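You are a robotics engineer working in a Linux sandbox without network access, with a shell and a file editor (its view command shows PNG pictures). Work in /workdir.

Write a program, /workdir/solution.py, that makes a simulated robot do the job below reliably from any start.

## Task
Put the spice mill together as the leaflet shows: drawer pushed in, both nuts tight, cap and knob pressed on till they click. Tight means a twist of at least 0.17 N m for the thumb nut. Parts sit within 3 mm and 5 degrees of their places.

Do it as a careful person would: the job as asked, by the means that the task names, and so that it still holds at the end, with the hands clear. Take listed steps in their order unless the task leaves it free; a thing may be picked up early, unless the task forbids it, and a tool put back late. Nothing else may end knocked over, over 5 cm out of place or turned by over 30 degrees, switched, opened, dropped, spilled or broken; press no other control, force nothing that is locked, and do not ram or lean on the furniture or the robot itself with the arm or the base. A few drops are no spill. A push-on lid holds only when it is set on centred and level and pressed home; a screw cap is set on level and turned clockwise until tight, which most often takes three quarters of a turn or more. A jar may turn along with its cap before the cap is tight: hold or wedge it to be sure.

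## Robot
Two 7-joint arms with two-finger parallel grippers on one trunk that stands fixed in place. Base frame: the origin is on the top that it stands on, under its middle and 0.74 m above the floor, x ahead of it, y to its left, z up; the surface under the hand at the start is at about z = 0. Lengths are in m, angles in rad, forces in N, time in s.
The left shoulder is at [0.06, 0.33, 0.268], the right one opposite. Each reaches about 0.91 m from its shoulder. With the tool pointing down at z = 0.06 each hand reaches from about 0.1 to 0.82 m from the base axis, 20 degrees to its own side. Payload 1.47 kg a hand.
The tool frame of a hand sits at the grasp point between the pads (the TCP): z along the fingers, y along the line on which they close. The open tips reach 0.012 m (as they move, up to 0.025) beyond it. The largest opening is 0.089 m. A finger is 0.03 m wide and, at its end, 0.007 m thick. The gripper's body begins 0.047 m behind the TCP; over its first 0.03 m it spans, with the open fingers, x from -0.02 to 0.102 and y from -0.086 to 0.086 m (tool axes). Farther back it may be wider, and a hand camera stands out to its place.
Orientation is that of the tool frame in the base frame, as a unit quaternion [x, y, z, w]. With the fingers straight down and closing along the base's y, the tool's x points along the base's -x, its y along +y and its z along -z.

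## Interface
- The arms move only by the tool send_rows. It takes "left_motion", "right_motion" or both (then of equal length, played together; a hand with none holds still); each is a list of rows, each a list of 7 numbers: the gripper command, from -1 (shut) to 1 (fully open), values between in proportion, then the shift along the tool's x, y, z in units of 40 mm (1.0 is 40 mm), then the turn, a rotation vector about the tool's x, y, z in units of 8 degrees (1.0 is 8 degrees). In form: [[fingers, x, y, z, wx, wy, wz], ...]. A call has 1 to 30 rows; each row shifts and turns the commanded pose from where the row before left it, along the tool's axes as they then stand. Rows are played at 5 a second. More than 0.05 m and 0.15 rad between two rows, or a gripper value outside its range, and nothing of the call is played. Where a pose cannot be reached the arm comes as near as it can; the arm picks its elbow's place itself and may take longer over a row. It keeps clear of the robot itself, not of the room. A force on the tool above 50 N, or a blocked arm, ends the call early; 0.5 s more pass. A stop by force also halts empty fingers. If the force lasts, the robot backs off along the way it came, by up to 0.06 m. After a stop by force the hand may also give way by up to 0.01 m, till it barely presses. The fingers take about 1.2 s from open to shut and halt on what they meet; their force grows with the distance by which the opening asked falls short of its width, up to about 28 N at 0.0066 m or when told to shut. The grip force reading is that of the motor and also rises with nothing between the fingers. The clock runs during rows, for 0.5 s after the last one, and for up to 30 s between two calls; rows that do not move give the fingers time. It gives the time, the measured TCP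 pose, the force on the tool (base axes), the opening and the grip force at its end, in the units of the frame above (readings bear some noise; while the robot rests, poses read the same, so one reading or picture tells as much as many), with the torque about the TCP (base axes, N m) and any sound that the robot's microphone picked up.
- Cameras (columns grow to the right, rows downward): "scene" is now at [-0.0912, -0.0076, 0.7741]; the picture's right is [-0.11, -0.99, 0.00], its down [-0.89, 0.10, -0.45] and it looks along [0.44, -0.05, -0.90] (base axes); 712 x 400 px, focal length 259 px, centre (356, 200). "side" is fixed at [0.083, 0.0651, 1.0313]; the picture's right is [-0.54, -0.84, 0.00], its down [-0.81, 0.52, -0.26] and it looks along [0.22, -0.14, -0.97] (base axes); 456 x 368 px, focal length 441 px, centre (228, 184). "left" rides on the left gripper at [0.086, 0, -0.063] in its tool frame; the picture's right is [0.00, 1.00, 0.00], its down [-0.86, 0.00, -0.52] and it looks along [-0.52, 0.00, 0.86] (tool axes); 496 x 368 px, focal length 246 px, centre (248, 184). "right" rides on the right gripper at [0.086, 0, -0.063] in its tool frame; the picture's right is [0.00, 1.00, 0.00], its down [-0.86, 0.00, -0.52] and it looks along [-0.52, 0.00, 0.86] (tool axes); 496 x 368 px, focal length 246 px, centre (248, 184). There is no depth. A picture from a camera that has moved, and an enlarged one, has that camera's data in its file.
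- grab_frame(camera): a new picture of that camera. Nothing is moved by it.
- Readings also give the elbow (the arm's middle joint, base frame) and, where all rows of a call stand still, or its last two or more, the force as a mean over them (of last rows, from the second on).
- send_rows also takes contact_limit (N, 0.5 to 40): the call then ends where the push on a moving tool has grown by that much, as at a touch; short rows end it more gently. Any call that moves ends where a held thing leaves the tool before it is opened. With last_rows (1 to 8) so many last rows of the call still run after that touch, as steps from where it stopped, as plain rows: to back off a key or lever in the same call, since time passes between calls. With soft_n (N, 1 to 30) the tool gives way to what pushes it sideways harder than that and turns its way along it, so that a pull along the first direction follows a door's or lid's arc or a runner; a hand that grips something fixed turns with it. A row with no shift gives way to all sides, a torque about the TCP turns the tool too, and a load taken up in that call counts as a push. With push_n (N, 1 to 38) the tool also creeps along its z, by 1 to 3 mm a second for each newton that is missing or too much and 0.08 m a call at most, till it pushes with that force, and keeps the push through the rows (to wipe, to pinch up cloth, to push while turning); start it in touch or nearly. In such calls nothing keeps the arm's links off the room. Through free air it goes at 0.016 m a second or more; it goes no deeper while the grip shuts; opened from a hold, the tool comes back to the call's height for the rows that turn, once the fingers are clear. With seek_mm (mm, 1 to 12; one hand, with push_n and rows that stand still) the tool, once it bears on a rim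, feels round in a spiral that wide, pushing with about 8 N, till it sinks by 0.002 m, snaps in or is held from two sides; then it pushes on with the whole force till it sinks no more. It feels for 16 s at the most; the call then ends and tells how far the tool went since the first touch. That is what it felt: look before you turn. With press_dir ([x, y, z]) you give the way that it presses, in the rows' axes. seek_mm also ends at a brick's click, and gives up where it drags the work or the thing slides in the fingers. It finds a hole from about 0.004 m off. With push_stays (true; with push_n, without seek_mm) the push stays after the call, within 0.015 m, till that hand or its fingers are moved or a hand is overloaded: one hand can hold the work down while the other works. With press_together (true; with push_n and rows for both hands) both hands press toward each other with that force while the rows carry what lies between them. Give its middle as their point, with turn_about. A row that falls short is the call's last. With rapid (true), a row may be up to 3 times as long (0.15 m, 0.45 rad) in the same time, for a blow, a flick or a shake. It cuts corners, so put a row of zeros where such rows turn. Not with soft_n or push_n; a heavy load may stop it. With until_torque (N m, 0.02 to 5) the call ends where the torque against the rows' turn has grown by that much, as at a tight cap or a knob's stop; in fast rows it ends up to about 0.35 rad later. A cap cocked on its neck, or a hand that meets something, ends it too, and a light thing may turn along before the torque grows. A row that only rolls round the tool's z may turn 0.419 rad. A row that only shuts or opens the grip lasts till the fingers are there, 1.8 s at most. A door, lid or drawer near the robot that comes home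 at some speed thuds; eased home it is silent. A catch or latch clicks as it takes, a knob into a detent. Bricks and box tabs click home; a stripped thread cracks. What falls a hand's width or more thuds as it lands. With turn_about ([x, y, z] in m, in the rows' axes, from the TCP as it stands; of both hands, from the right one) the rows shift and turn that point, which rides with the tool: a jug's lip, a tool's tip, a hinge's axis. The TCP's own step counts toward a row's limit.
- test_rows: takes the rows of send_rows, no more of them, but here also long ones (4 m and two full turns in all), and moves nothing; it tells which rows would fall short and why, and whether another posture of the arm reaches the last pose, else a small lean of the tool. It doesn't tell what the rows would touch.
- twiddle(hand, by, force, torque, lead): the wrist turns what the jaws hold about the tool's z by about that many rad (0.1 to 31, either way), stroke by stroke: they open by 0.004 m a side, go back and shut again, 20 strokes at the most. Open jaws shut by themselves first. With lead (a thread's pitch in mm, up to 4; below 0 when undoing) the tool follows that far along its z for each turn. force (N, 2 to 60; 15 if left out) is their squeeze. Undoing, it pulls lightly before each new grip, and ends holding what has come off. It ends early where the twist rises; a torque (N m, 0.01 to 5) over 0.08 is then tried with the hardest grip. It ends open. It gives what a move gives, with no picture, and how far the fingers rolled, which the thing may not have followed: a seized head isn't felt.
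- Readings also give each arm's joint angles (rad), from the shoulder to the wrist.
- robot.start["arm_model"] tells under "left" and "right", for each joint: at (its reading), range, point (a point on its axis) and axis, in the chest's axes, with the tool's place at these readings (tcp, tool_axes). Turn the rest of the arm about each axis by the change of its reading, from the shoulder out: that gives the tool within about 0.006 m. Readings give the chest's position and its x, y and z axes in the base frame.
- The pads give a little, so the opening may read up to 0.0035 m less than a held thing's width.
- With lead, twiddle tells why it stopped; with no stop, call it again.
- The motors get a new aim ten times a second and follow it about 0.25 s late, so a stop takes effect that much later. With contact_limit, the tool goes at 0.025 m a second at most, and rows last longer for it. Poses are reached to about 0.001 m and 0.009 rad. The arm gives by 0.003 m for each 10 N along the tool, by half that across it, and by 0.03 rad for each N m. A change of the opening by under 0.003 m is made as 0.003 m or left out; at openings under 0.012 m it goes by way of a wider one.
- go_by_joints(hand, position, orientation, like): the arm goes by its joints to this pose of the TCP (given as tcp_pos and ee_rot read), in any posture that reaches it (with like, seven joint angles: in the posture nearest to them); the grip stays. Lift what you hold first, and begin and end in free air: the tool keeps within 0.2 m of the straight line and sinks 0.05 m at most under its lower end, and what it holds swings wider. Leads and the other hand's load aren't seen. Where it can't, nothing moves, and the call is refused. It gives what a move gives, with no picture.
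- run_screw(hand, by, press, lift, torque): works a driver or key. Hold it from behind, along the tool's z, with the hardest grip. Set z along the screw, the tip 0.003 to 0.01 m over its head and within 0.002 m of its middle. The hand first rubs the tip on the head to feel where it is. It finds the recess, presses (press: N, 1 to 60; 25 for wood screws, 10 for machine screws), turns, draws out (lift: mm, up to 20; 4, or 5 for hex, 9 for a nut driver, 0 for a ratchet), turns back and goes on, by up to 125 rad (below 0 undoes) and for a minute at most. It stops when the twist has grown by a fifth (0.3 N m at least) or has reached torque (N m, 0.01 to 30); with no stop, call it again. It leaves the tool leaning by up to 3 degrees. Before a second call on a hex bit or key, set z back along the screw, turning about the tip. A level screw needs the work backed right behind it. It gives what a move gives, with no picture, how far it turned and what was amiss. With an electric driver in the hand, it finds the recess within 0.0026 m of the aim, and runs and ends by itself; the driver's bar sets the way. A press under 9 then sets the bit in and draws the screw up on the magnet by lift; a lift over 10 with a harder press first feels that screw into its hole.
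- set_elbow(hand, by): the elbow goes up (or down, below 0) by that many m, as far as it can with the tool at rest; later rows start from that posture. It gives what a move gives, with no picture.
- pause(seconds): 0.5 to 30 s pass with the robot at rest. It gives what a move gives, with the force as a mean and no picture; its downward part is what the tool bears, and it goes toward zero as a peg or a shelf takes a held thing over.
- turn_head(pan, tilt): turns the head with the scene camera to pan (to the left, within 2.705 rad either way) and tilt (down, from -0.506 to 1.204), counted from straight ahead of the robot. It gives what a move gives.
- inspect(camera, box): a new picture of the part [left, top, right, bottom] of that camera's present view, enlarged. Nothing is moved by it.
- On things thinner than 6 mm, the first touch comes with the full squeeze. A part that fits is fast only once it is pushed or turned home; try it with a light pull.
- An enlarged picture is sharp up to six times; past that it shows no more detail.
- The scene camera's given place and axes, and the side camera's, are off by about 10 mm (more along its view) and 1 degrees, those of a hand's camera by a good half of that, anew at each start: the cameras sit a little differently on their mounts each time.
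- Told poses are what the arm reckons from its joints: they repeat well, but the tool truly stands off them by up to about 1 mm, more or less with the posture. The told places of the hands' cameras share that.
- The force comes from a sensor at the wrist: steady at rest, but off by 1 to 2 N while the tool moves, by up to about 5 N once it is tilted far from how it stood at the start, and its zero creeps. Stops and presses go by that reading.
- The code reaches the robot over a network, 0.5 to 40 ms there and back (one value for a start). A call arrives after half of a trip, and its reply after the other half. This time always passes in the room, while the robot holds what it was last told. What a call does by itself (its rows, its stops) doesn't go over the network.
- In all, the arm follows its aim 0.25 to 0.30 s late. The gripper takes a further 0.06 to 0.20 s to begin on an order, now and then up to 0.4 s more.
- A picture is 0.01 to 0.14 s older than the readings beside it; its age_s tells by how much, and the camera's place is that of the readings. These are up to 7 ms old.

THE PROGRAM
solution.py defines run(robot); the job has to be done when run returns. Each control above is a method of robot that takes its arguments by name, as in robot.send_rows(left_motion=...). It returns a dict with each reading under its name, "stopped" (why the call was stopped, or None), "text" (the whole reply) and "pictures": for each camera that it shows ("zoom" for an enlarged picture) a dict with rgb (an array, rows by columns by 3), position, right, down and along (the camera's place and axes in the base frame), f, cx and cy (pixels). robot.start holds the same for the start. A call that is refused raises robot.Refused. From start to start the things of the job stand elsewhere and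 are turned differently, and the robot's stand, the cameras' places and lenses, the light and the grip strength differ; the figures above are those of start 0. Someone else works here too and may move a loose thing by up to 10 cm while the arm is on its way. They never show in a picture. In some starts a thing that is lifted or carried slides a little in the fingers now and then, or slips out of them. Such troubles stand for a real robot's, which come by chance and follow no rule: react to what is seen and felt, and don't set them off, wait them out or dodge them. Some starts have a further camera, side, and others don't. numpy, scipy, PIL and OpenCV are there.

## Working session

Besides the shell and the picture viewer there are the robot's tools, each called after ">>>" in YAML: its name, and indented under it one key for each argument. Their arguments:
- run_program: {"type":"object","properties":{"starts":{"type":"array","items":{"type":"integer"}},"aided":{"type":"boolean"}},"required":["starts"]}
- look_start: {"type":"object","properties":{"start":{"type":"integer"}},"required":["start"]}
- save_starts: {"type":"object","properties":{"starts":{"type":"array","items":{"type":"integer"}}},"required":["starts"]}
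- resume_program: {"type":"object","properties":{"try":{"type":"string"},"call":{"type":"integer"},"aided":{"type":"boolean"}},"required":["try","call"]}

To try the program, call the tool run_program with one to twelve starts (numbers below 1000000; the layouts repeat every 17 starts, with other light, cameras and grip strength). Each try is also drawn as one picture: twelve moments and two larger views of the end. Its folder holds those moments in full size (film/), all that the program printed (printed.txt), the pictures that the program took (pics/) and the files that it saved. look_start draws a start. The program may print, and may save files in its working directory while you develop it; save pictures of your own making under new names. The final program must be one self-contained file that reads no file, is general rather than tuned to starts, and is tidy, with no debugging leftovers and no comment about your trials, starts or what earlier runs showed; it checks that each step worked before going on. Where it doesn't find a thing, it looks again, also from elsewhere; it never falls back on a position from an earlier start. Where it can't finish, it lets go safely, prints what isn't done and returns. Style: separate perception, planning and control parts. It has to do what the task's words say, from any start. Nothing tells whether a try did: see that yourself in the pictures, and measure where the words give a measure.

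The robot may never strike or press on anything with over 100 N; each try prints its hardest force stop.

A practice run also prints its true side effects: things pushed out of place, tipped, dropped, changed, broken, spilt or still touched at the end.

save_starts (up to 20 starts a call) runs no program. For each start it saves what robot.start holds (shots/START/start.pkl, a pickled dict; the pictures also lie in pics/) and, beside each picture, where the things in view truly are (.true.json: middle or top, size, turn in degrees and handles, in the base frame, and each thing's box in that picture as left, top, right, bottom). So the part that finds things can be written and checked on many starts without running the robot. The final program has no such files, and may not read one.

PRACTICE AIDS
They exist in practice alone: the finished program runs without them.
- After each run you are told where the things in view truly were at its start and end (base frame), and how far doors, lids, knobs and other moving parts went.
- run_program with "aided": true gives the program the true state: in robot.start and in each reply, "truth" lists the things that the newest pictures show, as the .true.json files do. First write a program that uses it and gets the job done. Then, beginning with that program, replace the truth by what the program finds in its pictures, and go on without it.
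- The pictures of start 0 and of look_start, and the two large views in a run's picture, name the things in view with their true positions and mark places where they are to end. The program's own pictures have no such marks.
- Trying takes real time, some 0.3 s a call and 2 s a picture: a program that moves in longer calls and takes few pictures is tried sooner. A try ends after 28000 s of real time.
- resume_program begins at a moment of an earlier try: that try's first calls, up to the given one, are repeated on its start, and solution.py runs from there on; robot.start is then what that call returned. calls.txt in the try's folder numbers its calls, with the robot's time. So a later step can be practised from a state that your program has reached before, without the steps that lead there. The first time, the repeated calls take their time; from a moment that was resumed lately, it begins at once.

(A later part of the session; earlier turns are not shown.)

```bash
cd /workdir && dev/L 039_start1/ 'put the spindle' 190 | sed '/STEP put the burr/q'; echo; dev/L 039_start13 'put the spindle' 190
```

```text
[180 271] STEP put the spindle in cpu 64
[197 298] examine spindle 0.72 at [542.9 226.5 10.3] E[-0.1 0.5 -0.7] tilt 97.2/98 yaw 95.0 merit 36 1.9s
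[197 298] mounting spindle None 5.3s
[197 298] shifting spindle None 4.2s
[197 298] shifting spindle w34 take(l t8 az179 o50 [493.6 227. 35.5]) leave(l t10 az30 o50 [428.5 475.1 36.1]) c5.5 5.3s
[203 319] confirm spindle 0.78 at [542.7 226.6 10.2] E[-0.3 0.6 -0.8] tilt 97.5/98 yaw 95.0 len 264 moved [-0.2 0.1 -0.1]
[206 325] shut 33.2
[208 328] NOROUTE left [-0.08, 0.03, 0.32, 2.42, -0.07, 0.57, -2.86] -> [-0.38, 0.05, -0.0, 2.31, 0.03, 0.95, 0.12] l t10 az30 o50 [428.5 475.1 36.1]
[229 354] examine spindle 0.73 at [385.7 449.9 10.3] E[0.7 -0.1 -0.7] tilt 97.8/98 yaw -55.0 merit 39 1.8s
[229 354] mounting spindle w10 take(r t38 az30 o26 [365.3 437.9 29.9]) leave(r t60 az-30 o22 [399.5 8.2 138.4]) c3.8 4.3s
[235 370] STOP stopped in row 15 (right hand): the force on the tool passed its limit at 50 N (the readings are from after the stop); the commanded pose is now the m
[235 370] PRINT Trying to put the spindle in: stopped in row 15 (right hand): the force on the tool passed its limit at 50 N (the readings are from after the stop); the commanded pose is now
[279 407] examine spindle 0.74 at [385.6 449.9 10.5] E[0.6 -0.1 -0.5] tilt 97.7/98 yaw -55.0 merit 39 1.9s
[279 407] mounting spindle w10 take(l t23 az30 o26 [371. 441.3 30.2]) leave(l t75 az-165 o22 [358.9 13.8 131.7]) c4.5 4.1s
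[284 421] DRIFT [0.96, -0.25, -0.95, 2.63, 2.18, -0.48, -1.78] wanted [-0.1, -0.11, -0.04, 2.54, 2.71, -0.37, -2.37] l t23 az30 o26 [371. 441.3 30.2]
[286 422] confirm spindle 0.62 at [385.7 449.5 10.5] E[0.7 -0.5 -0.5] tilt 98.0/98 yaw -55.0 len 306 moved [0.1 -0.4 -0.]
[289 429] shut 10.1 -54.0
[292 431] TEST 21 left hand would fall short: row 9, 10, 11, 12, 13, 14, 15, 16, 17, 18, 19, 20, 21 (row 9: joint 6, 7 at its end (1 is at the shoulder); short by 0.032 m and 0.192 rad; anot
[300 445] load spindle 0.74 at [379.6 19.2 191.5] E[0.6 0.2 -0.5] yaw 70.0 moved [1.2 0.1 0.3] [-0.1 0. -0.1]
[304 453] feel (3.0,) touch off [0.1 0.4 1.9] dF [0.1 0.1 1.8]
[318 470] mill 0.83 moved [0.6 0.4 0.] E[0.5 -0.1 -0.4] dyaw 0.1
[318 470] inspect spindle 0.69 case-frame [-0.2 0. 50.4] E[0.8 -0.4 -1.] tilt 0.6/0 yaw 70.0
[318 470] STEP put the burr ring in cpu 98

[254 351] STEP put the spindle in cpu 69
[265 364] examine spindle 0.79 at [515.9 -86.9 44.6] E[-0.1 0.1 0.6] tilt 48.3/49 yaw -100.0 merit 28 2.0s
[265 364] mounting spindle w10 take(l t18 az177 o26 [533.5 -87.7 76.4]) leave(l t30 az-43 o22 [383.5 28.9 152.]) c1.6 4.1s
[271 375] confirm spindle 0.79 at [516. -86.8 44.7] E[0. 0.2 0.7] tilt 47.9/49 yaw -100.0 len 301 moved [0.2 0.1 0.1]
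[273 379] feel (4, 0.0035) touch off [0.3 -0.1 33.3] dF [-0.2 0.5 0.]
[273 379] PRINT Trying to put the spindle in: the hand met something on its way.
[317 416] examine spindle 0.71 at [516.1 -86.7 44.1] E[0.1 0.3 0.1] tilt 49.0/49 yaw -100.0 merit 26 2.0s
[317 416] mounting spindle w10 take(r t19 az177 o26 [523.6 -87. 72.8]) leave(r t30 az17 o22 [390.7 41.9 142.1]) c1.6 4.4s
[327 436] confirm spindle 0.58 at [516.1 -86.4 44.3] E[0.1 0.6 0.3] tilt 49.3/49 yaw -100.0 len 301 moved [-0. 0.3 0.2]
[329 440] feel (4, 0.0035) touch off [0.9 0.7 20.9] dF [-0.4 0. 0.7]
[329 440] PRINT Trying to put the spindle in: the hand met something on its way.
[373 476] examine spindle 0.68 at [516.4 -86.4 43.5] E[0.4 0.6 -0.5] tilt 49.5/50 yaw -100.0 merit 25 1.6s
[373 476] mounting spindle w10 take(r t11 az178 o26 [522.8 -86.7 73.3]) leave(r t60 az-28 o22 [391.1 28.3 141.9]) c2.3 7.9s
[380 496] confirm spindle 0.54 at [516.7 -86.2 43.6] E[0.7 0.8 -0.4] tilt 49.7/50 yaw -100.0 len 291 moved [0.2 0.2 0.2]
[383 503] shut 9.6 -100.0
[387 506] HEARD thud
[387 506] STOP stopped in row 2 (right hand): the held thing left the tool; the commanded pose is now the measured one
[387 506] PRINT Trying to put the spindle in: the spindle slipped out of the fingers.
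[392 516] PRINT Not done: put the spindle in; put the burr ring in; put the hopper on; start the first nut; tighten the first nut; start the second nut; tighten the second nut; put the setti
[392 516] END cpu 95awk: cmd. line:1: warning: command line argument `/workdir/runs/039_start1/film' is a directory: skipped
awk: cmd. line:1: warning: command line argument `/workdir/runs/039_start1/pics' is a directory: skipped
```

```bash
cd /workdir && dev/L 039_start4 'put the spindle' 190 | sed '/STEP put the burr/q'; echo; dev/L 039_start4 'put the cap on' 260
```

```text
[199 307] STEP put the spindle in cpu 69
[210 320] examine spindle 0.69 at [456.6 104.6 19.] E[-0.4 0.6 -0.] tilt 101.6/102 yaw 57.0 merit 37 2.1s
[210 320] mounting spindle w10 take(r t27 az149 o26 [475.7 93.1 34.3]) leave(r t75 az166 o22 [358.4 18.4 136.2]) c3.9 4.2s
[220 342] confirm spindle 0.65 at [457.5 104.5 19.1] E[0.5 0.5 0.1] tilt 101.4/102 yaw 57.0 len 312 moved [0.9 -0. 0.1]
[222 348] feel (4, 0.0035) touch off [0.6 0.3 4.9] dF [0.6 0.1 0.4]
[222 348] PRINT Trying to put the spindle in: the hand met something on its way.
[268 387] examine spindle 0.70 at [456.8 104.8 19.] E[-0.2 0.8 -0.] tilt 101.6/102 yaw 57.0 merit 37 1.7s
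[268 387] mounting spindle w10 take(l t31 az145 o26 [472.2 102.3 38.5]) leave(l t75 az-164 o22 [355.4 7.4 127.8]) c6.2 1.0s
[275 396] confirm spindle 0.70 at [457. 104.8 19.] E[-0. 0.8 0.] tilt 101.9/102 yaw 57.0 len 311 moved [0.2 0.1 0.]
[278 403] shut 9.9 57.0
[287 418] load spindle 0.59 at [377.4 14.1 192.1] E[-1.6 0.1 -1.9] tilt 0.7/9 yaw 124.0 moved [0.3 -0.1 0.2] [0.1 -0.8 0.3]
[291 425] feel (3.0,) touch off [-0.6 -0.4 19.2] dF [-0.3 -0.5 0.9]
[294 428] feel (3.0,) touch off [0.5 -0.3 19.4] dF [0.1 0.3 1.]
[297 430] feel (3.0,) touch off [-0.2 -0. 19.5] dF [-0.2 0.1 1.]
[299 432] feel (3.0,) free off [-0.6 0.6 -0.8] dF [0.2 0.1 -0.1]
[300 433] feel (3.0,) touch off [-0.5 0.7 19.4] dF [-0.3 -0.1 1.6]
[303 436] feel (3.0,) touch off [0.1 -0.2 18.9] dF [0.1 0. 1.1]
[306 439] feel (3.0,) touch off [0.2 -0.4 19.2] dF [-0.4 0.1 1.2]
[309 442] feel (3.0,) touch off [-0. -0.1 19.5] dF [-0.1 -0.1 1.3]
[312 445] feel (3.0,) touch off [0.1 -0.3 19.4] dF [0.1 0. 0.9]
[315 448] feel (3.0,) touch off [-0.3 0.1 19.1] dF [-0.2 -0.6 1.1]
[318 451] feel (3.0,) touch off [0.4 0.5 18.7] dF [-0.4 0.3 1.]
[321 454] feel (3.0,) touch off [-0.2 0.1 18.9] dF [-0.3 -0.1 1.2]
[324 456] feel (3.0,) touch off [0.2 0.4 20.] dF [-0.2 0.5 1.2]
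[327 459] feel (3.0,) touch off [-0.1 -0.2 19.9] dF [0. 0. 0.9]
[330 462] feel (3.0,) touch off [-0. -0.2 19.6] dF [-0.1 0.2 0.9]
[333 465] feel (3.0,) touch off [0.4 -0.4 19.4] dF [-0.2 -0.5 1.2]
[340 470] load spindle 0.61 at [377.5 14.2 191.4] E[-1.5 -0.8 -1.6] tilt 1.3/10 yaw 123.0 moved [0.5 0. 0.3] [-0. -1. 0.3]
[342 471] mill 0.81 moved [-0.1 -0.5 -0.] E[0.2 0.2 -0.5] dyaw -0.1
[344 477] feel (3.0,) touch off [-0. 0.2 18.5] dF [0.1 -0.4 1.2]
[347 480] feel (3.0,) touch off [0.1 -0.1 18.6] dF [-0.1 0.4 1.3]
[350 482] feel (3.0,) touch off [-0.2 0. 19.2] dF [0.3 0.1 1.5]
[352 484] feel (3.0,) free off [0.9 0.5 0.2] dF [-0.1 0.2 -0.3]
[353 485] feel (3.0,) touch off [0.3 0.3 18.8] dF [0. -0.6 1.1]
[356 488] feel (3.0,) touch off [0. -0.6 18.5] dF [-0.2 0.2 1.5]
[359 491] feel (3.0,) touch off [-0.1 0.5 18.4] dF [-0.2 0.3 1.4]
[362 494] feel (3.0,) touch off [0. 0.1 18.8] dF [0.3 -0.1 1.8]
[365 497] feel (3.0,) touch off [0.4 -0.5 18.7] dF [-0.1 0. 1.2]
[367 498] feel (3.0,) free off [-1. 0.5 0.2] dF [-0.4 0.6 0.4]
[368 500] feel (3.0,) touch off [-1.3 -0.2 18.] dF [-0.1 -0.4 1.1]
[371 502] feel (3.0,) touch off [0.4 0.6 18.5] dF [-0.5 0.1 1.7]
[373 504] feel (3.0,) free off [-0.2 -0.4 -0.9] dF [0.1 0. -0.1]
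[374 505] feel (3.0,) touch off [-0.5 -0.5 18.3] dF [0.1 0.2 1.7]
[377 508] feel (3.0,) touch off [0.2 0. 19.3] dF [-0.5 0.3 1.7]
[380 511] feel (3.0,) touch off [0.2 0.5 19.2] dF [-0.5 0.4 1.2]
[383 514] feel (3.0,) touch off [0. 0.2 19.] dF [-0.5 0.4 1.]
[385 515] feel (3.0,) free off [0.8 -0.9 -0.6] dF [-0.1 0.1 0.]
[386 516] feel (3.0,) touch off [-0.2 -0.9 18.8] dF [-0.3 -0.2 0.8]
[393 522] load spindle 0.63 at [377.8 13.8 191.6] E[-1.2 -0.2 -2.4] tilt 2.4/11 yaw 122.0 moved [0.3 0.1 0.2] [-0.1 -0.7 0.1]
[397 528] feel (3.0,) touch off [0.5 -0.3 18.3] dF [0.3 0. 1.7]
[400 531] feel (3.0,) touch off [-0.5 -0.3 18.] dF [-0.6 0. 1.5]
[403 534] feel (3.0,) touch off [-0.1 0.6 18.9] dF [-0.1 -0.4 1.8]
[406 537] feel (3.0,) touch off [-0.1 -0.7 18.2] dF [0. 0.1 1.2]
[409 540] feel (3.0,) touch off [0.4 0.6 18.6] dF [-0.1 0.1 1.5]
[412 542] feel (3.0,) touch off [-0.7 -0.5 18.3] dF [-0.7 0.3 1.5]
[415 545] feel (3.0,) touch off [0.6 0.1 18.6] dF [-0.3 0. 1.]
[418 548] feel (3.0,) touch off [-0.1 -0. 18.6] dF [0.4 -0.1 1.1]
[421 551] feel (3.0,) touch off [-0. -0.1 18.4] dF [-0.1 -0.4 0.9]
[424 554] feel (3.0,) touch off [-0.4 0.1 17.7] dF [-0.7 0.2 1.6]
[427 557] feel (3.0,) touch off [-0.2 0.1 18.3] dF [-0.2 -0.1 1.2]
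[430 560] feel (3.0,) touch off [0.5 0.6 18.8] dF [-0.5 0. 1.5]
[433 562] feel (3.0,) touch off [0.2 -0.2 19.1] dF [-0.6 0.2 1.1]
[436 565] feel (3.0,) touch off [0.2 -0.3 18.9] dF [-0.1 0.2 1.2]
[439 568] feel (3.0,) touch off [-0.4 -0.4 18.7] dF [-0.1 -0.5 1.6]
[439 568] PRINT Trying to put the spindle in: the spindle does not go into its place.
[447 586] feel (4, 0.005) free off [0.2 -0.8 -0.8] dF [-0.1 0.4 -0.1]
[448 588] feel (3, 0.003) touch off [-0.2 0.2 0.3] dF [-0.4 0. 0.7]
[495 633] examine spindle 0.50 at [456.4 106. 19.9] E[-1.6 1. 0.9] tilt 101.1/102 yaw 59.0 merit 24 2.2s
[495 633] mounting spindle w10 take(l t30 az144 o26 [471.3 103.6 38.6]) leave(l t75 az-164 o22 [356.2 7.2 127.5]) c5.4 1.2s
[501 642] confirm spindle 0.52 at [456.6 106.4 19.7] E[-1.4 1.4 0.7] tilt 101.1/102 yaw 59.0 len 310 moved [0.2 0.4 -0.1]
[504 649] shut 9.9 60.0
[513 664] load spindle 0.79 at [377.6 13.4 193.9] E[0.6 0.4 -0.1] tilt 0.7/0 yaw 112.0 moved [-1.3 -0.1 -0.5] [0.3 0.6 -0.5]
[517 672] feel (3.0,) touch off [0. 0.5 2.1] dF [0. 0.2 1.2]
[531 690] mill 0.84 moved [0.4 0.5 0.] E[0.6 0.6 -0.5] dyaw -0.0
[531 690] inspect spindle 0.74 case-frame [-0.2 0. 50.6] E[0.5 0.7 -0.9] yaw 113.0
[531 690] STEP put the burr ring in cpu 89

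[936 1358] STEP put the cap on cpu 160
[952 1384] uneven 0.304 frontal 0.59
[952 1384] uneven 0.028 frontal -0.47
[952 1384] examine cap 0.21 at [180.3 -147.1 13.6] E[1.3 0.9 3.6] tilt 90.9/90 merit 6
[1000 1432] uneven 0.117 frontal -0.15
[1000 1432] examine cap 0.47 at [178.6 -147.9 12.4] E[-0.4 0.1 2.4] tilt 117.1/90 merit 14
[1000 1432] mounting cap None 4.0s
[1000 1432] shifting cap None 4.0s
[1000 1432] shifting cap w20 take(l t27 az-7 o36 [183.3 -148.5 32.4]) leave(l t0 az-90 o36 [160. -70. 30.]) c1.3 5.9s
[1007 1452] confirm cap 0.28 at [178.7 -148. 12.3] E[-0.3 0. 2.3] tilt 117.2/90 len 66 moved [0.1 -0.1 -0.1]
[1007 1452] PRINT Trying to put the cap on: the cap is no longer where it was.
[1054 1506] uneven 0.034 frontal 0.47
[1054 1506] uneven 0.475 frontal -0.59
[1054 1506] examine cap 0.94 at [180.1 -147.1 10.] E[1.1 0.9 -0.] tilt 91.0/90 merit 24
[1054 1506] mounting cap w20 take(l t46 az9 o36 [166.2 -149.4 30.5]) leave(l t45 az-89 o32 [379.2 -7.6 183.2]) c3.9 2.9s
[1054 1506] NOROUTE left [0.78, 0.32, 0.46, 2.01, 0.07, 0.92, 1.18] -> [1.65, 0.4, 0.02, 2.0, -0.87, 1.17, 2.36] l t46 az9 o36 [166.2 -149.4 30.5]
[1059 1520] NOROUTE left [-0.44, -0.69, -0.14, 2.19, -0.09, 1.64, -0.56] -> [1.65, 0.4, 0.02, 2.0, -0.87, 1.17, 2.36] l t46 az9 o36 [166.2 -149.4 30.5]
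[1059 1520] PRINT Trying to put the cap on: there is no free way for the arm.
[1102 1563] uneven 0.040 frontal 0.47
[1102 1563] uneven 0.430 frontal -0.59
[1102 1563] examine cap 0.44 at [180.2 -147.2 11.6] E[1.2 0.8 1.6] tilt 91.0/90 merit 15
[1102 1563] mounting cap w20 take(r t61 az9 o36 [160.3 -150.4 28.5]) leave(r t30 az106 o32 [374.1 29.7 189.3]) c4.4 4.5s
[1114 1590] confirm cap 0.71 at [180.1 -147.5 11.5] E[1.1 0.5 1.5] tilt 91.2/90 len 83 moved [-0.1 -0.4 -0.1]
[1117 1597] shut 19.5
[1119 1599] NOROUTE right [2.03, 0.48, 0.37, 2.88, 2.08, -1.1, 0.29] -> [1.04, 0.29, 0.0, 1.63, -0.37, 1.6, -0.75] r t30 az106 o32 [374.1 29.7 189.3]
[1122 1607] PRINT Trying to put the cap on: the arm fell short.
[1123 1607] TEST 20 right hand would fall short: row 19, 20 (row 19: the arm would meet the robot's body; short by 0.008 m and 0.0 rad; another posture of the arm reaches the last pose)
[1124 1607] TEST 20 right hand would fall short: row 17 (row 17: the arm would meet the robot's body; short by 0.109 m and 0.0 rad; another posture of the arm reaches the last pose)
[1124 1607] NOROUTE right [1.02, -0.64, -0.96, 1.85, 2.63, -1.65, -3.06] -> [2.41, 0.45, 0.02, 2.86, 2.18, -0.97, 0.17] r t61 az9 o36 [160.3 -150.4 28.5]
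[1125 1607] TEST 17 right hand would fall short: row 11, 12, 13, 16, 17 (row 11: joint 7 at its end (1 is at the shoulder); short by 0.031 m and 0.122 rad; another posture of the arm reaches the last pose)
[1126 1607] TEST 17 right hand would fall short: row 10, 11, 12, 13, 14, 15, 16, 17 (row 10: joint 7 at its end (1 is at the shoulder); short by 0.011 m and 0.052 rad; another posture of the arm reaches the last pose)
[1127 1607] TEST 17 right hand would fall short: row 10, 11, 12, 13, 14, 15, 16, 17 (row 10: joint 7 at its end (1 is at the shoulder); short by 0.043 m and 0.175 rad; another posture of the arm reaches the last pose)
[1128 1607] TEST 18 right hand would fall short: row 10, 11, 12, 13, 14, 15, 16, 17, 18 (row 10: joint 7 at its end (1 is at the shoulder); short by 0.04 m and 0.157 rad; another posture of the arm reaches the last pose)
[1128 1607] NOROUTE right [1.02, -0.64, -0.96, 1.85, 2.63, -1.65, -3.06] -> [-0.68, -0.68, -0.0, 2.19, -0.0, 1.63, -0.68] r t0 az0 o0 [270. -500. 380.]
[1129 1608] PRINT Trying to stand clear: the arm fell short.
[1130 1608] TEST 20 right hand would fall short: row 19, 20 (row 19: the arm would meet the robot's body; short by 0.006 m and 0.0 rad; another posture of the arm reaches the last pose)
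[1131 1608] TEST 20 right hand would fall short: row 17 (row 17: the arm would meet the robot's body; short by 0.111 m and 0.0 rad; another posture of the arm reaches the last pose)
[1131 1608] NOROUTE right [1.02, -0.64, -0.96, 1.84, 2.63, -1.65, -3.06] -> [2.41, 0.45, 0.02, 2.86, 2.18, -0.97, 0.17] r t61 az9 o36 [160.3 -150.4 28.5]
[1132 1608] TEST 17 right hand would fall short: row 11, 12, 13, 16, 17 (row 11: joint 7 at its end (1 is at the shoulder); short by 0.025 m and 0.105 rad; another posture of the arm reaches the last pose)
[1133 1608] TEST 17 right hand would fall short: row 10, 11, 12, 13, 14, 15, 16, 17 (row 10: joint 7 at its end (1 is at the shoulder); short by 0.01 m and 0.035 rad; another posture of the arm reaches the last pose)
[1134 1608] TEST 17 right hand would fall short: row 10, 11, 12, 13, 14, 15, 16, 17 (row 10: joint 7 at its end (1 is at the shoulder); short by 0.043 m and 0.175 rad; another posture of the arm reaches the last pose)
[1135 1608] TEST 18 right hand would fall short: row 10, 11, 12, 13, 14, 15, 16, 17, 18 (row 10: joint 7 at its end (1 is at the shoulder); short by 0.038 m and 0.157 rad; another posture of the arm reaches the last pose)
[1135 1608] NOROUTE right [1.02, -0.64, -0.96, 1.84, 2.63, -1.65, -3.06] -> [-0.68, -0.68, -0.0, 2.19, -0.0, 1.63, -0.68] r t0 az0 o0 [270. -500. 380.]
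[1136 1610] PRINT Trying to stand clear: the arm fell short.
[1137 1610] TEST 20 right hand would fall short: row 19, 20 (row 19: the arm would meet the robot's body; short by 0.017 m and 0.0 rad; another posture of the arm reaches the last pose)
[1138 1610] TEST 20 right hand would fall short: row 17 (row 17: the arm would meet the robot's body; short by 0.112 m and 0.0 rad; another posture of the arm reaches the last pose)
[1138 1610] NOROUTE right [1.02, -0.64, -0.96, 1.84, 2.63, -1.66, -3.05] -> [2.41, 0.45, 0.02, 2.86, 2.18, -0.97, 0.17] r t61 az9 o36 [160.3 -150.4 28.5]
[1139 1610] TEST 17 right hand would fall short: row 11, 12, 13, 16, 17 (row 11: joint 7 at its end (1 is at the shoulder); short by 0.025 m and 0.105 rad; another posture of the arm reaches the last pose)
[1140 1610] TEST 17 right hand would fall short: row 10, 11, 12, 13, 14, 15, 16, 17 (row 10: joint 7 at its end (1 is at the shoulder); short by 0.006 m and 0.035 rad; another posture of the arm reaches the last pose)
[1141 1610] TEST 17 right hand would fall short: row 10, 11, 12, 13, 14, 15, 16, 17 (row 10: joint 7 at its end (1 is at the shoulder); short by 0.043 m and 0.175 rad; another posture of the arm reaches the last pose)
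[1142 1610] TEST 18 right hand would fall short: row 10, 11, 12, 13, 14, 15, 16, 17, 18 (row 10: joint 7 at its end (1 is at the shoulder); short by 0.039 m and 0.157 rad; another posture of the arm reaches the last pose)
[1142 1610] NOROUTE right [1.02, -0.64, -0.96, 1.84, 2.63, -1.66, -3.05] -> [-0.68, -0.68, -0.0, 2.19, -0.0, 1.63, -0.68] r t0 az0 o0 [270. -500. 380.]
[1143 1611] PRINT Trying to stand clear: the arm fell short.
[1143 1611] PRINT Not done: put the cap on; press the cap till it clicks; put the knob on; press the knob till it clicks
[1143 1611] END cpu 199
```

```bash
cd /workdir && sed -i 's#f=$(ls -d /workdir/runs/$1\*)/log.txt#f=$(ls -d /workdir/runs/$1 2>/dev/null || ls -d /workdir/runs/$1*)/log.txt#' dev/L && dev/L 039_start9 'put the spindle' 200 | grep -v ' mill 0\.\| inspect '
```

```text
[227 340] STEP put the spindle in cpu 69
[237 352] examine spindle 0.60 at [451.1 253.5 19.4] E[-0.9 0.5 -0.6] tilt 100.6/101 yaw -32.0 merit 36 1.7s
[237 352] mounting spindle w10 take(l t26 az42 o18 [471.1 271.5 33.9]) leave(l t75 az44 o22 [366.4 0.7 141.3]) c3.8 5.0s
[244 368] confirm spindle 0.70 at [451.4 253.6 19.2] E[-0.6 0.6 -0.8] tilt 100.3/101 yaw -32.0 len 296 moved [0.3 0.1 -0.2]
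[246 373] feel (4, 0.0035) touch off [0.1 -0. 5.] dF [1.2 0.1 1.]
[246 373] PRINT Trying to put the spindle in: the hand met something on its way.
[291 410] examine spindle 0.62 at [451.1 253.5 19.5] E[-0.9 0.5 -0.5] tilt 100.4/101 yaw -32.0 merit 35 1.6s
[291 410] mounting spindle w10 take(l t25 az-138 o18 [471.1 271.5 34.]) leave(l t75 az-166 o22 [361.5 9.4 141.3]) c4.0 2.0s
[296 417] confirm spindle 0.62 at [450.8 253.7 19.5] E[-1.2 0.7 -0.5] tilt 101.2/101 yaw -32.0 len 305 moved [-0.3 0.2 0.1]
[297 419] feel (4, 0.005) free off [-1.1 0. 0.1] dF [0.6 0.2 0.3]
[298 422] feel (4, 0.0035) touch off [0.2 0.5 5.6] dF [0. 0.1 -0.1]
[298 422] PRINT Trying to put the spindle in: the hand met something on its way.
[343 461] examine spindle 0.64 at [450.9 253.5 19.4] E[-1.1 0.5 -0.6] tilt 100.6/101 yaw -32.0 merit 35 1.9s
[343 461] mounting spindle w10 take(l t18 az42 o18 [460.2 255. 37.4]) leave(l t90 az22 o22 [360.9 9.2 122.]) c5.7 2.3s
[349 473] confirm spindle 0.70 at [451.1 253.3 19.1] E[-0.9 0.3 -0.9] tilt 100.3/101 yaw -32.0 len 309 moved [0.2 -0.2 -0.3]
[351 479] feel (4, 0.0035) touch off [-0.1 -0.2 1.8] dF [-0.4 0.5 0.7]
[352 481] shut 10.0 -32.0
[360 491] load spindle 0.64 at [380.3 14.5 192.6] E[-1.7 -0.5 -0.4] tilt 0.7/0 yaw -147.0 moved [0.5 0.1 0.] [-0.1 0.4 0.1]
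[364 499] feel (3.0,) touch off [-0.1 -0.4 2.] dF [0.4 0.3 1.6]
[378 519] STEP put the burr ring in cpu 89
[388 530] examine burr ring 0.76 at [425.7 327.5 24.3] E[-1.3 0.5 -0.7] merit 24 1.0s
[388 530] mounting burr ring w55 take(l t30 az5 o71 [427.6 327.6 53.6]) leave(l t30 az-121 o63 [379.5 12.3 115.7]) c3.0 10.4s
[394 550] confirm burr ring 0.83 at [426. 327.4 24.3] E[-1. 0.4 -0.7] len 317 moved [0.3 -0.1 -0.]
[396 555] feel (4, 0.0035) free off [0.2 0.6 -0.9] dF [0. 0. -0.4]
[397 557] shut 54.8
[404 565] load burr ring 0.68 at [380.2 13.7 229.3] E[0.2 0.7 -0.7] tilt 0.8/1 moved [1.3 0.2 2.7] [-0.1 -0.8 0.2]
[409 580] feel (3.0,) touch off [-1. -2.2 17.5] dF [0.9 0.2 1.5]
[412 584] feel (3.0,) touch off [0.4 -0.1 1.6] dF [0.1 -0.6 1.7]
[425 599] STEP put the hopper on cpu 102
[436 612] examine hopper 0.72 at [245.7 263.8 37.7] E[-0.3 -0.2 -0.3] dyaw 0.2 merit 48
[436 612] mounting hopper w23 take(r t0 az6 o31 [245.7 263.8 74.5]) leave(r t0 az14 o31 [380.3 13.9 152.5]) c2.1 12.4s
[447 640] confirm hopper 0.68 at [245.1 263.7 37.7] E[-0.9 -0.3 -0.3] dyaw 0.3 len 1125 moved [-0.6 -0.2 0.]
[450 647] shut 0.0 -146.0
[450 647] PRINT Trying to put the hopper on: the fingers did not shut on the part.
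[496 697] examine hopper 0.57 at [248.5 164. 37.7] E[-0.5 -1. -0.3] dyaw -0.4 merit 40 1.7s
[496 697] mounting hopper w23 take(r t0 az5 o31 [248.5 164. 75.6]) leave(r t0 az14 o31 [380.3 13.9 153.7]) c1.3 1.5s
[501 705] confirm hopper 0.71 at [247.9 164.8 37.7] E[-1.1 -0.2 -0.3] dyaw -0.3 len 1112 moved [-0.6 0.7 0.]
[504 712] shut 21.3
[512 720] load hopper 0.72 at [380.3 13.8 244.6] E[-0.7 -0.2 1.6] tilt 0.3/0 dyaw 0.2 moved [-0. 0.1 1.2] [0.2 0. 0.1]
[517 732] feel (3.0,) free off [0.1 0. 1.6] dF [0.1 0. 0.1]
[518 733] feel () free off [0.6 -0.5 1.2] dF [0.4 0.1 0.1]
[519 736] feel (3.0,) touch off [-0.2 -0.5 3.9] dF [-0.3 0. 0.]
[536 756] STEP start the first nut cpu 129
[551 778] examine thumb nut 0.56 at [191.3 136.8 22.9] E[0.3 0.8 -0.1] merit 18 1.0s
[551 778] mounting thumb nut w23 take(r t0 az77 o39 [191.3 136.8 44.5]) leave(r t0 az134 o35 [380.9 87.7 128.3] roll4.1) c0.9 3.0s
[559 794] confirm thumb nut 0.49 at [191.5 136.3 22.9] E[0.5 0.3 -0.1] len 137 moved [0.2 -0.5 0.]
[562 801] shut 23.5
[569 807] load thumb nut 0.25 at [382.6 85.5 164.4] E[-0.4 0.5 1.4] moved [-2.9 -0.1 -1.4] [-0.3 0.2 0.1] 1.4s
[569 807] PRINT Trying to start the first nut: the thumb nut does not lie well in the fingers.
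[623 863] examine thumb nut 0.73 at [191.7 134.8 25.2] E[0.7 0.8 2.2] tilt 1.5/0 merit 26 1.1s
[623 863] mounting thumb nut w23 take(r t1 az74 o39 [191.2 135.1 47.9]) leave(r t0 az134 o35 [380.9 87.7 129.4] roll4.1) c0.9 2.6s
[630 877] confirm thumb nut 0.72 at [192. 134.6 25.2] E[1. 0.6 2.2] tilt 1.3/0 len 137 moved [0.3 -0.2 0.]
[633 884] shut 23.5
[635 886] STOP stopped in row 3 (right hand): the held thing left the tool; the commanded pose is now the measured one
[635 886] PRINT Trying to start the first nut: the thumb nut slipped out of the fingers.
[677 929] DRIFT [0.41, 0.13, 0.98, 2.3, -0.44, 0.7, -1.82] wanted [1.38, 0.07, 0.0, 2.31, -0.29, 0.67, -1.93] r t12 az-158 o0 [172. 125.4 126.8]
[679 930] examine thumb nut 0.70 at [192.5 133.7 25.] E[0.5 0.7 2.] tilt 2.0/0 merit 25 1.1s
[679 930] mounting thumb nut w23 take(r t2 az70 o39 [192.5 134.5 46.6]) leave(r t0 az134 o35 [380.9 87.7 128.3] roll4.1) c0.9 2.9s
[684 941] confirm thumb nut 0.71 at [192.7 133.7 25.1] E[0.7 0.7 2.1] tilt 1.5/0 len 137 moved [0.2 -0. 0.2]
[687 947] shut 23.5
[694 954] load thumb nut 0.49 at [380.7 87.9 162.8] E[-0.3 0.9 1.8] tilt 0.1/2 moved [0. 0. 0.] [0. 0.1 0.]
[697 959] feel (4, 0.005) free off [-0.1 -0. -1.2] dF [0. 0. -0.2]
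[698 960] feel (3.0,) touch off [0.6 0.5 5.6] dF [-0.1 0.1 1.1]
[700 962] feel (3.0,) free off [-0.8 -0.5 -0.4] dF [0. 0. 0.1]
[701 963] feel (3.0,) touch off [-1.3 -0.1 5.7] dF [0. 0.6 -2.2]
[703 964] feel (3.0,) free off [1.1 0.2 0.8] dF [-0.2 -0.4 -0.3]
[704 966] feel (3.0,) touch off [1.1 -0. 6.7] dF [0.1 0.5 0.8]
[707 968] feel (3.0,) touch off [-0.8 -0.3 6.8] dF [-0.1 -0.1 0.]
[709 970] feel (3.0,) free off [1.2 0.5 0.9] dF [0.1 -0.1 -0.2]
[710 971] feel (3.0,) touch off [0.4 0. 6.9] dF [-0.4 -0.2 1.]
[713 974] feel (3.0,) touch off [0. -0.1 7.3] dF [-0.3 0.4 0.8]
[716 976] feel (3.0,) touch off [-0.3 0.6 7.4] dF [-0.3 -0.1 0.8]
[718 978] feel (3.0,) free off [0.4 -1.1 -0.3] dF [0.4 -1. -0.5]
[719 979] feel (3.0,) touch off [0.3 -0.7 7.4] dF [-0.4 0. 0.9]
[722 982] feel (3.0,) touch off [1. -0.1 7.4] dF [-0.2 -0.1 0.9]
[724 984] feel (3.0,) touch off [-0.3 1.5 -0.5] dF [-3.4 -0.3 0.1]
[725 985] feel (3.0,) touch off [-0.3 1.5 8.5] dF [-0.3 -0.1 0.9]
[728 988] feel (3.0,) touch off [0.7 0.3 9.5] dF [-0.1 0. 0.8]
[730 989] feel (3.0,) free off [-0.9 -0.6 -0.8] dF [0. 0. 0.3]
[731 990] feel (3.0,) touch off [0.4 -0.3 9.5] dF [-0.2 0.1 0.8]
[734 993] feel (3.0,) touch off [-1. -0.1 9.4] dF [-0.5 -0.3 0.7]
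[737 996] feel (3.0,) touch off [0.6 0.4 9.4] dF [0. 0.1 1.]
[739 997] feel (3.0,) free off [0.4 -0.8 -0.5] dF [0. 0.1 0.]
[740 998] feel (3.0,) touch off [0.5 -0.8 9.2] dF [-0.4 -0.3 0.9]
[748 1005] load thumb nut 0.38 at [381.8 87. 162.7] E[-0.2 -1. 5.7] tilt 0.4/3 moved [-0. 0.1 -0.2] [0. -0. 0.1] 1.4s
[752 1012] feel (3.0,) touch off [-0.3 -1.2 8.6] dF [-0.6 -0.7 0.7]
[754 1013] feel (3.0,) free off [-0.2 0.9 0.7] dF [1.2 3. 0.1]
[755 1014] feel (3.0,) touch off [-0.3 -0.4 10.3] dF [-0.1 -0.3 0.]
[757 1016] feel (3.0,) free off [0.2 1.5 -0.3] dF [0. 0. 0.]
[758 1017] feel (3.0,) touch off [0.3 1.5 10.4] dF [-0.2 0.1 0.9]
[761 1019] feel (3.0,) touch off [0.1 -0.4 10.5] dF [-0.2 0.2 0.6]
[764 1022] feel (3.0,) touch off [-0.1 0.6 10.6] dF [0.1 -0.1 1.]
[767 1025] feel (3.0,) touch off [0.5 -0.5 11.2] dF [-0.3 -0.2 0.9]
[770 1028] feel (3.0,) touch off [-0.4 0.1 10.2] dF [-0.4 -0.1 1.]
[772 1030] feel (3.0,) touch off [0.5 -1.9 -0.4] dF [0.2 -0.3 0.2]
[773 1031] feel (3.0,) touch off [0.5 -1.7 10.5] dF [-0.1 0.1 0.7]
[775 1033] feel (3.0,) free off [1.1 -0.2 0.4] dF [0.1 0. -0.1]
[776 1034] feel (3.0,) touch off [0.8 -0.5 11.7] dF [-0.1 -0.2 0.1]
[778 1036] feel (3.0,) free off [-1.1 1. 0.7] dF [0.1 0.1 -0.1]
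[779 1038] feel (3.0,) touch off [-0.4 1.2 12.5] dF [-0.2 -0.2 0.9]
[782 1040] feel (3.0,) touch off [0.2 -0.3 13.2] dF [0.1 0. 1.]
[785 1043] feel (3.0,) touch off [-0. -0.2 13.3] dF [0.1 0. 0.8]
[788 1046] feel (3.0,) touch off [-0.1 0.2 13.5] dF [-0.2 0. 1.]
[791 1048] feel (3.0,) touch off [-0.2 -0.6 13.3] dF [0.1 0.1 0.7]
[794 1051] feel (3.0,) touch off [-0.3 0.6 13.2] dF [0.1 0. 0.9]
[797 1054] STOP stopped in row 2 (right hand): the held thing left the tool; the commanded pose is now the measured one
[797 1054] PRINT Trying to start the first nut: the thumb nut slipped out of the fingers.
[802 1062] PRINT Not done: start the first nut; tighten the first nut; start the second nut; tighten the second nut; put the setting wheel on; put the crank on; put the cap on; press the cap till it c
[802 1062] END cpu 156
```

```bash
cd /workdir && dev/L 039_start8 'put the drawer' 200 | sed '/STEP push the/q' | head -12; dev/L 039_start8 'put the knob on' 200| grep -v ' mill 0\.\| inspect '; dev/L 039_start11 'start the first nut' 200 | sed '/STEP tighten/q' | grep -v ' mill 0\.\| inspect '; grep -c NOROUTE runs/039*/log.txt; grep -c TEST runs/039*/log.txt; grep -n -B2 -A1 "force on the tool passed" runs/039_start1/calls.txt | cut -c1-300
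```

```text
[80 96] STEP put the drawer in cpu 51
[94 143] examine drawer 0.37 at [247.9 -289.7 34.6] E[-4.1 -1.7 1.6] tilt 3.8/0 dyaw -3.3 merit 22 1.0s
[138 184] examine drawer 0.44 at [246.1 -287.2 32.9] E[-5.9 0.8 -0.1] dyaw -3.0 merit 20 1.2s
[138 184] mounting drawer w80 take(l t0 az-118 o89 [239.1 -300.4 40.]) leave(l t0 az179 o89 [298.7 13.1 51.1]) c1.7 5.6s
[152 209] examine thumb nut 0.65 at [262.4 -38.3 22.9] E[-1.6 -0.3 -0.1] merit 27
[152 209] shifting thumb nut w23 take(r t0 az156 o39 [262.4 -38.3 45.6]) leave(r t0 az90 o39 [160. 75. 33.7]) c0.9 4.0s
[158 220] confirm thumb nut 0.69 at [262.5 -39. 22.9] E[-1.5 -1. -0.1] len 137 moved [0. -0.7 0.]
[161 227] shut 24.0
[168 239] feel (3, 0.003) touch off [-0. 0.5 0.7] dF [-0.4 -0.4 1.3]
[184 256] examine thumb nut 0.72 at [291.6 9.1 22.9] E[-0.4 -0.9 -0.1] merit 25
[184 256] shifting thumb nut w23 take(l t0 az-179 o39 [291.6 9.1 45.6]) leave(l t0 az-90 o39 [160. -45. 33.7]) c1.0 4.9s
[191 269] confirm thumb nut 0.78 at [291.1 10. 22.9] E[-0.9 -0. -0.1] len 140 moved [-0.6 0.9 -0.]
[1054 1480] STEP put the knob on cpu 191
[1068 1503] examine knob 0.81 at [589.1 299.6 13.2] E[-0.9 -0.4 -0.8] tilt 78.3/79 merit 29 1.3s
[1068 1503] mounting knob w30 take(l t48 az-1 o46 [563.9 300.3 29.2]) leave(l t29 az30 o42 [383.9 -68.9 200.1]) c2.1 5.3s
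[1076 1520] confirm knob 0.88 at [589.5 300. 13.6] E[-0.5 -0. -0.4] tilt 78.6/79 len 166 moved [0.3 0.4 0.3]
[1078 1526] feel (4, 0.0035) touch off [-0.1 -1. 3.8] dF [0.3 -0.1 -0.2]
[1078 1526] PRINT Trying to put the knob on: the hand met something on its way.
[1125 1570] examine knob 0.76 at [589.4 299.2 13.5] E[-0.6 -0.8 -0.5] tilt 78.7/79 merit 28 1.1s
[1125 1570] mounting knob w30 take(r t49 az-2 o46 [564.8 300. 28.6]) leave(r t29 az44 o42 [381.9 -67. 199.4]) c2.8 6.4s
[1128 1582] NOROUTE right [-0.29, -0.71, -0.23, 2.19, -0.15, 1.65, -0.48] -> [1.05, 1.25, 0.02, 0.67, -0.95, 0.99, 1.54] r t49 az-2 o46 [564.8 300. 28.6]
[1128 1582] NOROUTE right [-0.29, -0.71, -0.23, 2.19, -0.15, 1.65, -0.48] -> [1.05, 1.25, 0.02, 0.67, -0.95, 0.99, 1.54] r t49 az-2 o46 [564.8 300. 28.6]
[1128 1582] PRINT Trying to put the knob on: there is no free way for the arm.
[1171 1621] examine knob 0.76 at [589.3 299.3 13.3] E[-0.7 -0.7 -0.7] tilt 78.6/79 merit 28 1.2s
[1171 1621] mounting knob w30 take(l t23 az6 o46 [572.9 304.6 35.]) leave(l t59 az46 o42 [388.2 -60.8 193.]) c4.2 7.1s
[1177 1637] confirm knob 0.86 at [589.5 299.8 13.2] E[-0.5 -0.2 -0.8] tilt 78.4/79 len 160 moved [0.1 0.5 -0.2]
[1180 1644] shut 29.5
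[1188 1653] load knob 0.70 at [375.2 -73.3 240.8] E[-1.8 -1.3 -0.2] tilt 2.4/3 moved [-0.3 -0.1 -0.2] [0.1 0. 0.]
[1192 1658] feel (2,) touch off [0.5 -0.4 16.4] dF [0.2 0.3 -0.3]
[1209 1679] STEP press the knob till it clicks cpu 224
[1209 1679] pinching r t90 az13 o66 [376.6 -81.8 173.7]
[1217 1698] feel (4, 0.005) free off [0.1 -0.3 1.] dF [0.3 0. 0.]
[1219 1708] HEARD snap
[1219 1708] shut 46.8
[1239 1738] PRINT The spice mill is put together.
[1239 1738] END cpu 228
[361 560] STEP start the first nut cpu 111
[375 580] examine thumb nut 0.80 at [159.2 79.9 11.] E[0.2 -0.1 0.] tilt 180.0/180 merit 25
[375 580] mounting thumb nut None 2.2s
[375 580] shifting thumb nut None 1.7s
[375 580] shifting thumb nut w23 take(r t30 az135 o39 [156.5 82.6 31.]) leave(r t50 az120 o39 [184.5 73.5 28.9]) c5.6 1.3s
[376 580] TEST 21 right hand would fall short: row 13, 14, 15, 16, 19, 20, 21 (row 13: the arm would meet the other arm; short by 0.001 m and 0.052 rad; no clear posture reaches the last pose from her
[377 580] TEST 21 right hand would fall short: row 17, 18, 19, 20, 21 (row 17: the arm would meet the other arm; short by 0.005 m and 0.052 rad; no clear posture reaches the last pose from here; it do
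[378 580] TEST 21 right hand would fall short: row 14, 15, 16, 17, 19, 20, 21 (row 14: the arm would meet the other arm; short by 0.002 m and 0.052 rad; no clear posture reaches the last pose from her
[379 580] TEST 21 right hand would fall short: row 18, 19, 20, 21 (row 18: the arm would meet the other arm; short by 0.042 m and 0.0 rad; no clear posture reaches the last pose from here; it does wit
[379 580] NOROUTE right [0.62, 0.3, 0.78, 2.09, -0.28, 1.07, 0.0] -> [1.52, 0.28, 0.01, 2.06, -0.41, 1.2, -0.6] r t30 az135 o39 [156.5 82.6 31.]
[383 591] TEST 21 right hand would fall short: row 17, 18, 19, 20, 21 (row 17: the arm would meet the other arm; short by 0.024 m and 0.07 rad; no clear posture reaches the last pose from here; it doe
[384 591] TEST 21 right hand would fall short: row 18, 19, 20, 21 (row 18: the arm would meet the other arm; short by 0.04 m and 0.0 rad; no clear posture reaches the last pose from here; it does with
[385 591] TEST 21 right hand would fall short: row 17, 18, 19, 20, 21 (row 17: the arm would meet the other arm; short by 0.024 m and 0.07 rad; no clear posture reaches the last pose from here; it doe
[386 591] TEST 21 right hand would fall short: row 18, 19, 20, 21 (row 18: the arm would meet the other arm; short by 0.042 m and 0.0 rad; no clear posture reaches the last pose from here; it does wit
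[386 591] NOROUTE right [-0.3, -0.71, -0.23, 2.19, -0.15, 1.64, -0.48] -> [1.52, 0.28, 0.01, 2.06, -0.41, 1.2, -0.6] r t30 az135 o39 [156.5 82.6 31.]
[386 591] PRINT Trying to start the first nut: there is no free way for the arm.
[428 630] examine thumb nut 0.85 at [159.3 80.2 11.] E[0.3 0.2 0.] tilt 180.0/180 merit 26
[428 630] mounting thumb nut None 1.7s
[428 630] shifting thumb nut None 2.5s
[428 630] shifting thumb nut w23 take(l t30 az-108 o39 [158.1 76.5 31.]) leave(l t50 az-30 o39 [368.5 -140.5 40.8]) c5.6 2.2s
[434 642] confirm thumb nut 0.82 at [158.8 79.9 11.] E[-0.2 -0.1 0.] tilt 180.0/180 len 148 moved [-0.5 -0.2 0.]
[437 649] shut 23.8
[445 662] feel (3, 0.003) free off [0.8 -0.8 -0.1] dF [-0.2 -0.2 0.3]
[463 685] examine thumb nut 0.73 at [248.5 -82.3 22.9] E[0.5 0.7 -0.1] merit 28 1.0s
[463 685] mounting thumb nut w23 take(r t0 az72 o39 [248.5 -82.3 45.6]) leave(r t0 az121 o35 [393.4 145.1 129.4] roll3.9) c1.2 2.6s
[469 693] confirm thumb nut 0.76 at [248.8 -82.8 22.9] E[0.8 0.2 -0.1] len 135 moved [0.3 -0.5 0.]
[472 700] shut 24.2
[479 707] load thumb nut 0.73 at [393.1 145.2 163.9] E[1.1 -0.8 0.9] tilt 0.3/0 moved [-0.1 -0.2 -0.9] [0.4 0. -0.]
[483 713] feel (3.0,) touch off [0.4 -0.4 3.] dF [0. -0.4 0.9]
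[489 725] STEP tighten the first nut cpu 133
runs/039_start1/log.txt:2
runs/039_start10/log.txt:0
runs/039_start11/log.txt:2
runs/039_start13/log.txt:0
runs/039_start15/log.txt:0
runs/039_start4/log.txt:10
runs/039_start5/log.txt:0
runs/039_start8/log.txt:2
runs/039_start9/log.txt:1
runs/039_start1/log.txt:1
runs/039_start10/log.txt:0
runs/039_start11/log.txt:8
runs/039_start13/log.txt:0
runs/039_start15/log.txt:1
runs/039_start4/log.txt:18
runs/039_start5/log.txt:0
runs/039_start8/log.txt:0
runs/039_start9/log.txt:0
```

```bash
cd /workdir && cat dev/mont.py; ls runs/039_start9/v0{55,56,62,63,69,74}* ; dev/L 039_start9 . 200 | sed '/STEP put the drawer/q' | head -30
```

```text
import sys
from PIL import Image, ImageDraw
def mont(files,out,cols=3,w=520):
    ims=[Image.open(f).convert('RGB') for f in files]
    ims=[i.resize((w,int(i.height*w/i.width)),Image.LANCZOS) for i in ims]
    h=max(i.height for i in ims); rows=(len(ims)+cols-1)//cols
    M=Image.new('RGB',(cols*w,rows*h))
    for k,i in enumerate(ims):
        M.paste(i,((k%cols)*w,(k//cols)*h)); ImageDraw.Draw(M).text(((k%cols)*w+3,(k//cols)*h+3),'/'.join(files[k].split('/')[-3::2]),fill=(255,255,0))
    M.save(out)
if __name__=='__main__':
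    mont(sys.argv[4:],sys.argv[1],int(sys.argv[2]),int(sys.argv[3]))
runs/039_start9/v0551_2_examinethumbnut.jpg
runs/039_start9/v0551_3_examinethumbnut.jpg
runs/039_start9/v0559_4_confirmthumbnut.jpg
runs/039_start9/v0569_5_loadthumbnut.jpg
runs/039_start9/v0623_6_examinethumbnut.jpg
runs/039_start9/v0623_7_examinethumbnut.jpg
runs/039_start9/v0630_8_confirmthumbnut.jpg
runs/039_start9/v0694_2_loadthumbnut.jpg
runs/039_start9/v0696_3_mill.jpg
runs/039_start9/v0748_4_loadthumbnut.jpg
[0 0] STEP look the table over cpu 1
[43 39] fingers 0.80 [-0.9 -2.2 5.5 10.3 3.9 -1.9] 1.1s
[55 53] fingers 0.77 [-1.6 4.5 3.2 1.5 1.2 -3.5] 1.2s
[79 95] board [328.6 21.7 -0.] E[0.6 -0.3 -4.2] dyaw 0.5
[79 95] rest [384.4 183.6 12.] 
[79 95] leaflet [493.7 53.6 -0.] E[0.2 2. -0.5] dyaw -0.3
[79 95] case [380.7 12.7 12.] E[-0.3 0.6 -0.5] dyaw 0.2
[79 95] STEP turn the case to face the robot cpu 51
[79 95] pinching r t90 az-165 o66 [383.4 -78.9 172.5]
[79 95] pinching r t90 az-165 o66 [383.4 -78.9 172.5]
[79 95] pinching r t90 az-165 o66 [383.4 -78.9 172.5]
[79 95] turning_case r t0 az-78 o52 [344.5 4.8 102.5] 1.9s
[85 131] mill 0.73 moved [-0.3 0.3 -0.] E[-0.6 0.9 -0.5] dyaw 0.2
[88 137] shut 43.2
[109 162] feel (12, 0.0015) touch off [0.1 0. 8.] dF [-2.9 -3.9 7.5]
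[122 177] mill 0.60 moved [-0.5 0.6 -0.1] E[-0. 1.2 -0.5] dyaw 0.5
[122 177] inspect case 0.73 case-frame [0. 0. 0.] E[-0. 1.2 -0.5] dyaw 0.5
[122 177] pinching r t90 az-165 o66 [381.8 -77.4 172.5]
[122 177] STEP put the drawer in cpu 56
```

```bash
cd /workdir/runs && python3 ../dev/mont.py /tmp/m.png 4 400 039_start9/v0551_* 039_start9/v0559_* 039_start9/v0569_* 039_start9/v0623_* 039_start9/v0694_2* 039_start9/v0748_4* 039_start4/v0952_* 039_start4/v0287_*load* 039_start8/v0094_*ex*| head; ls 039_start8/v0094_* 039_start4/v0952_*
```

```text
039_start4/v0952_6_examinecap.jpg
039_start4/v0952_7_examinecap.jpg
039_start8/v0094_5_examinedrawer.jpg
039_start8/v0094_6_examinedrawer.jpg
```

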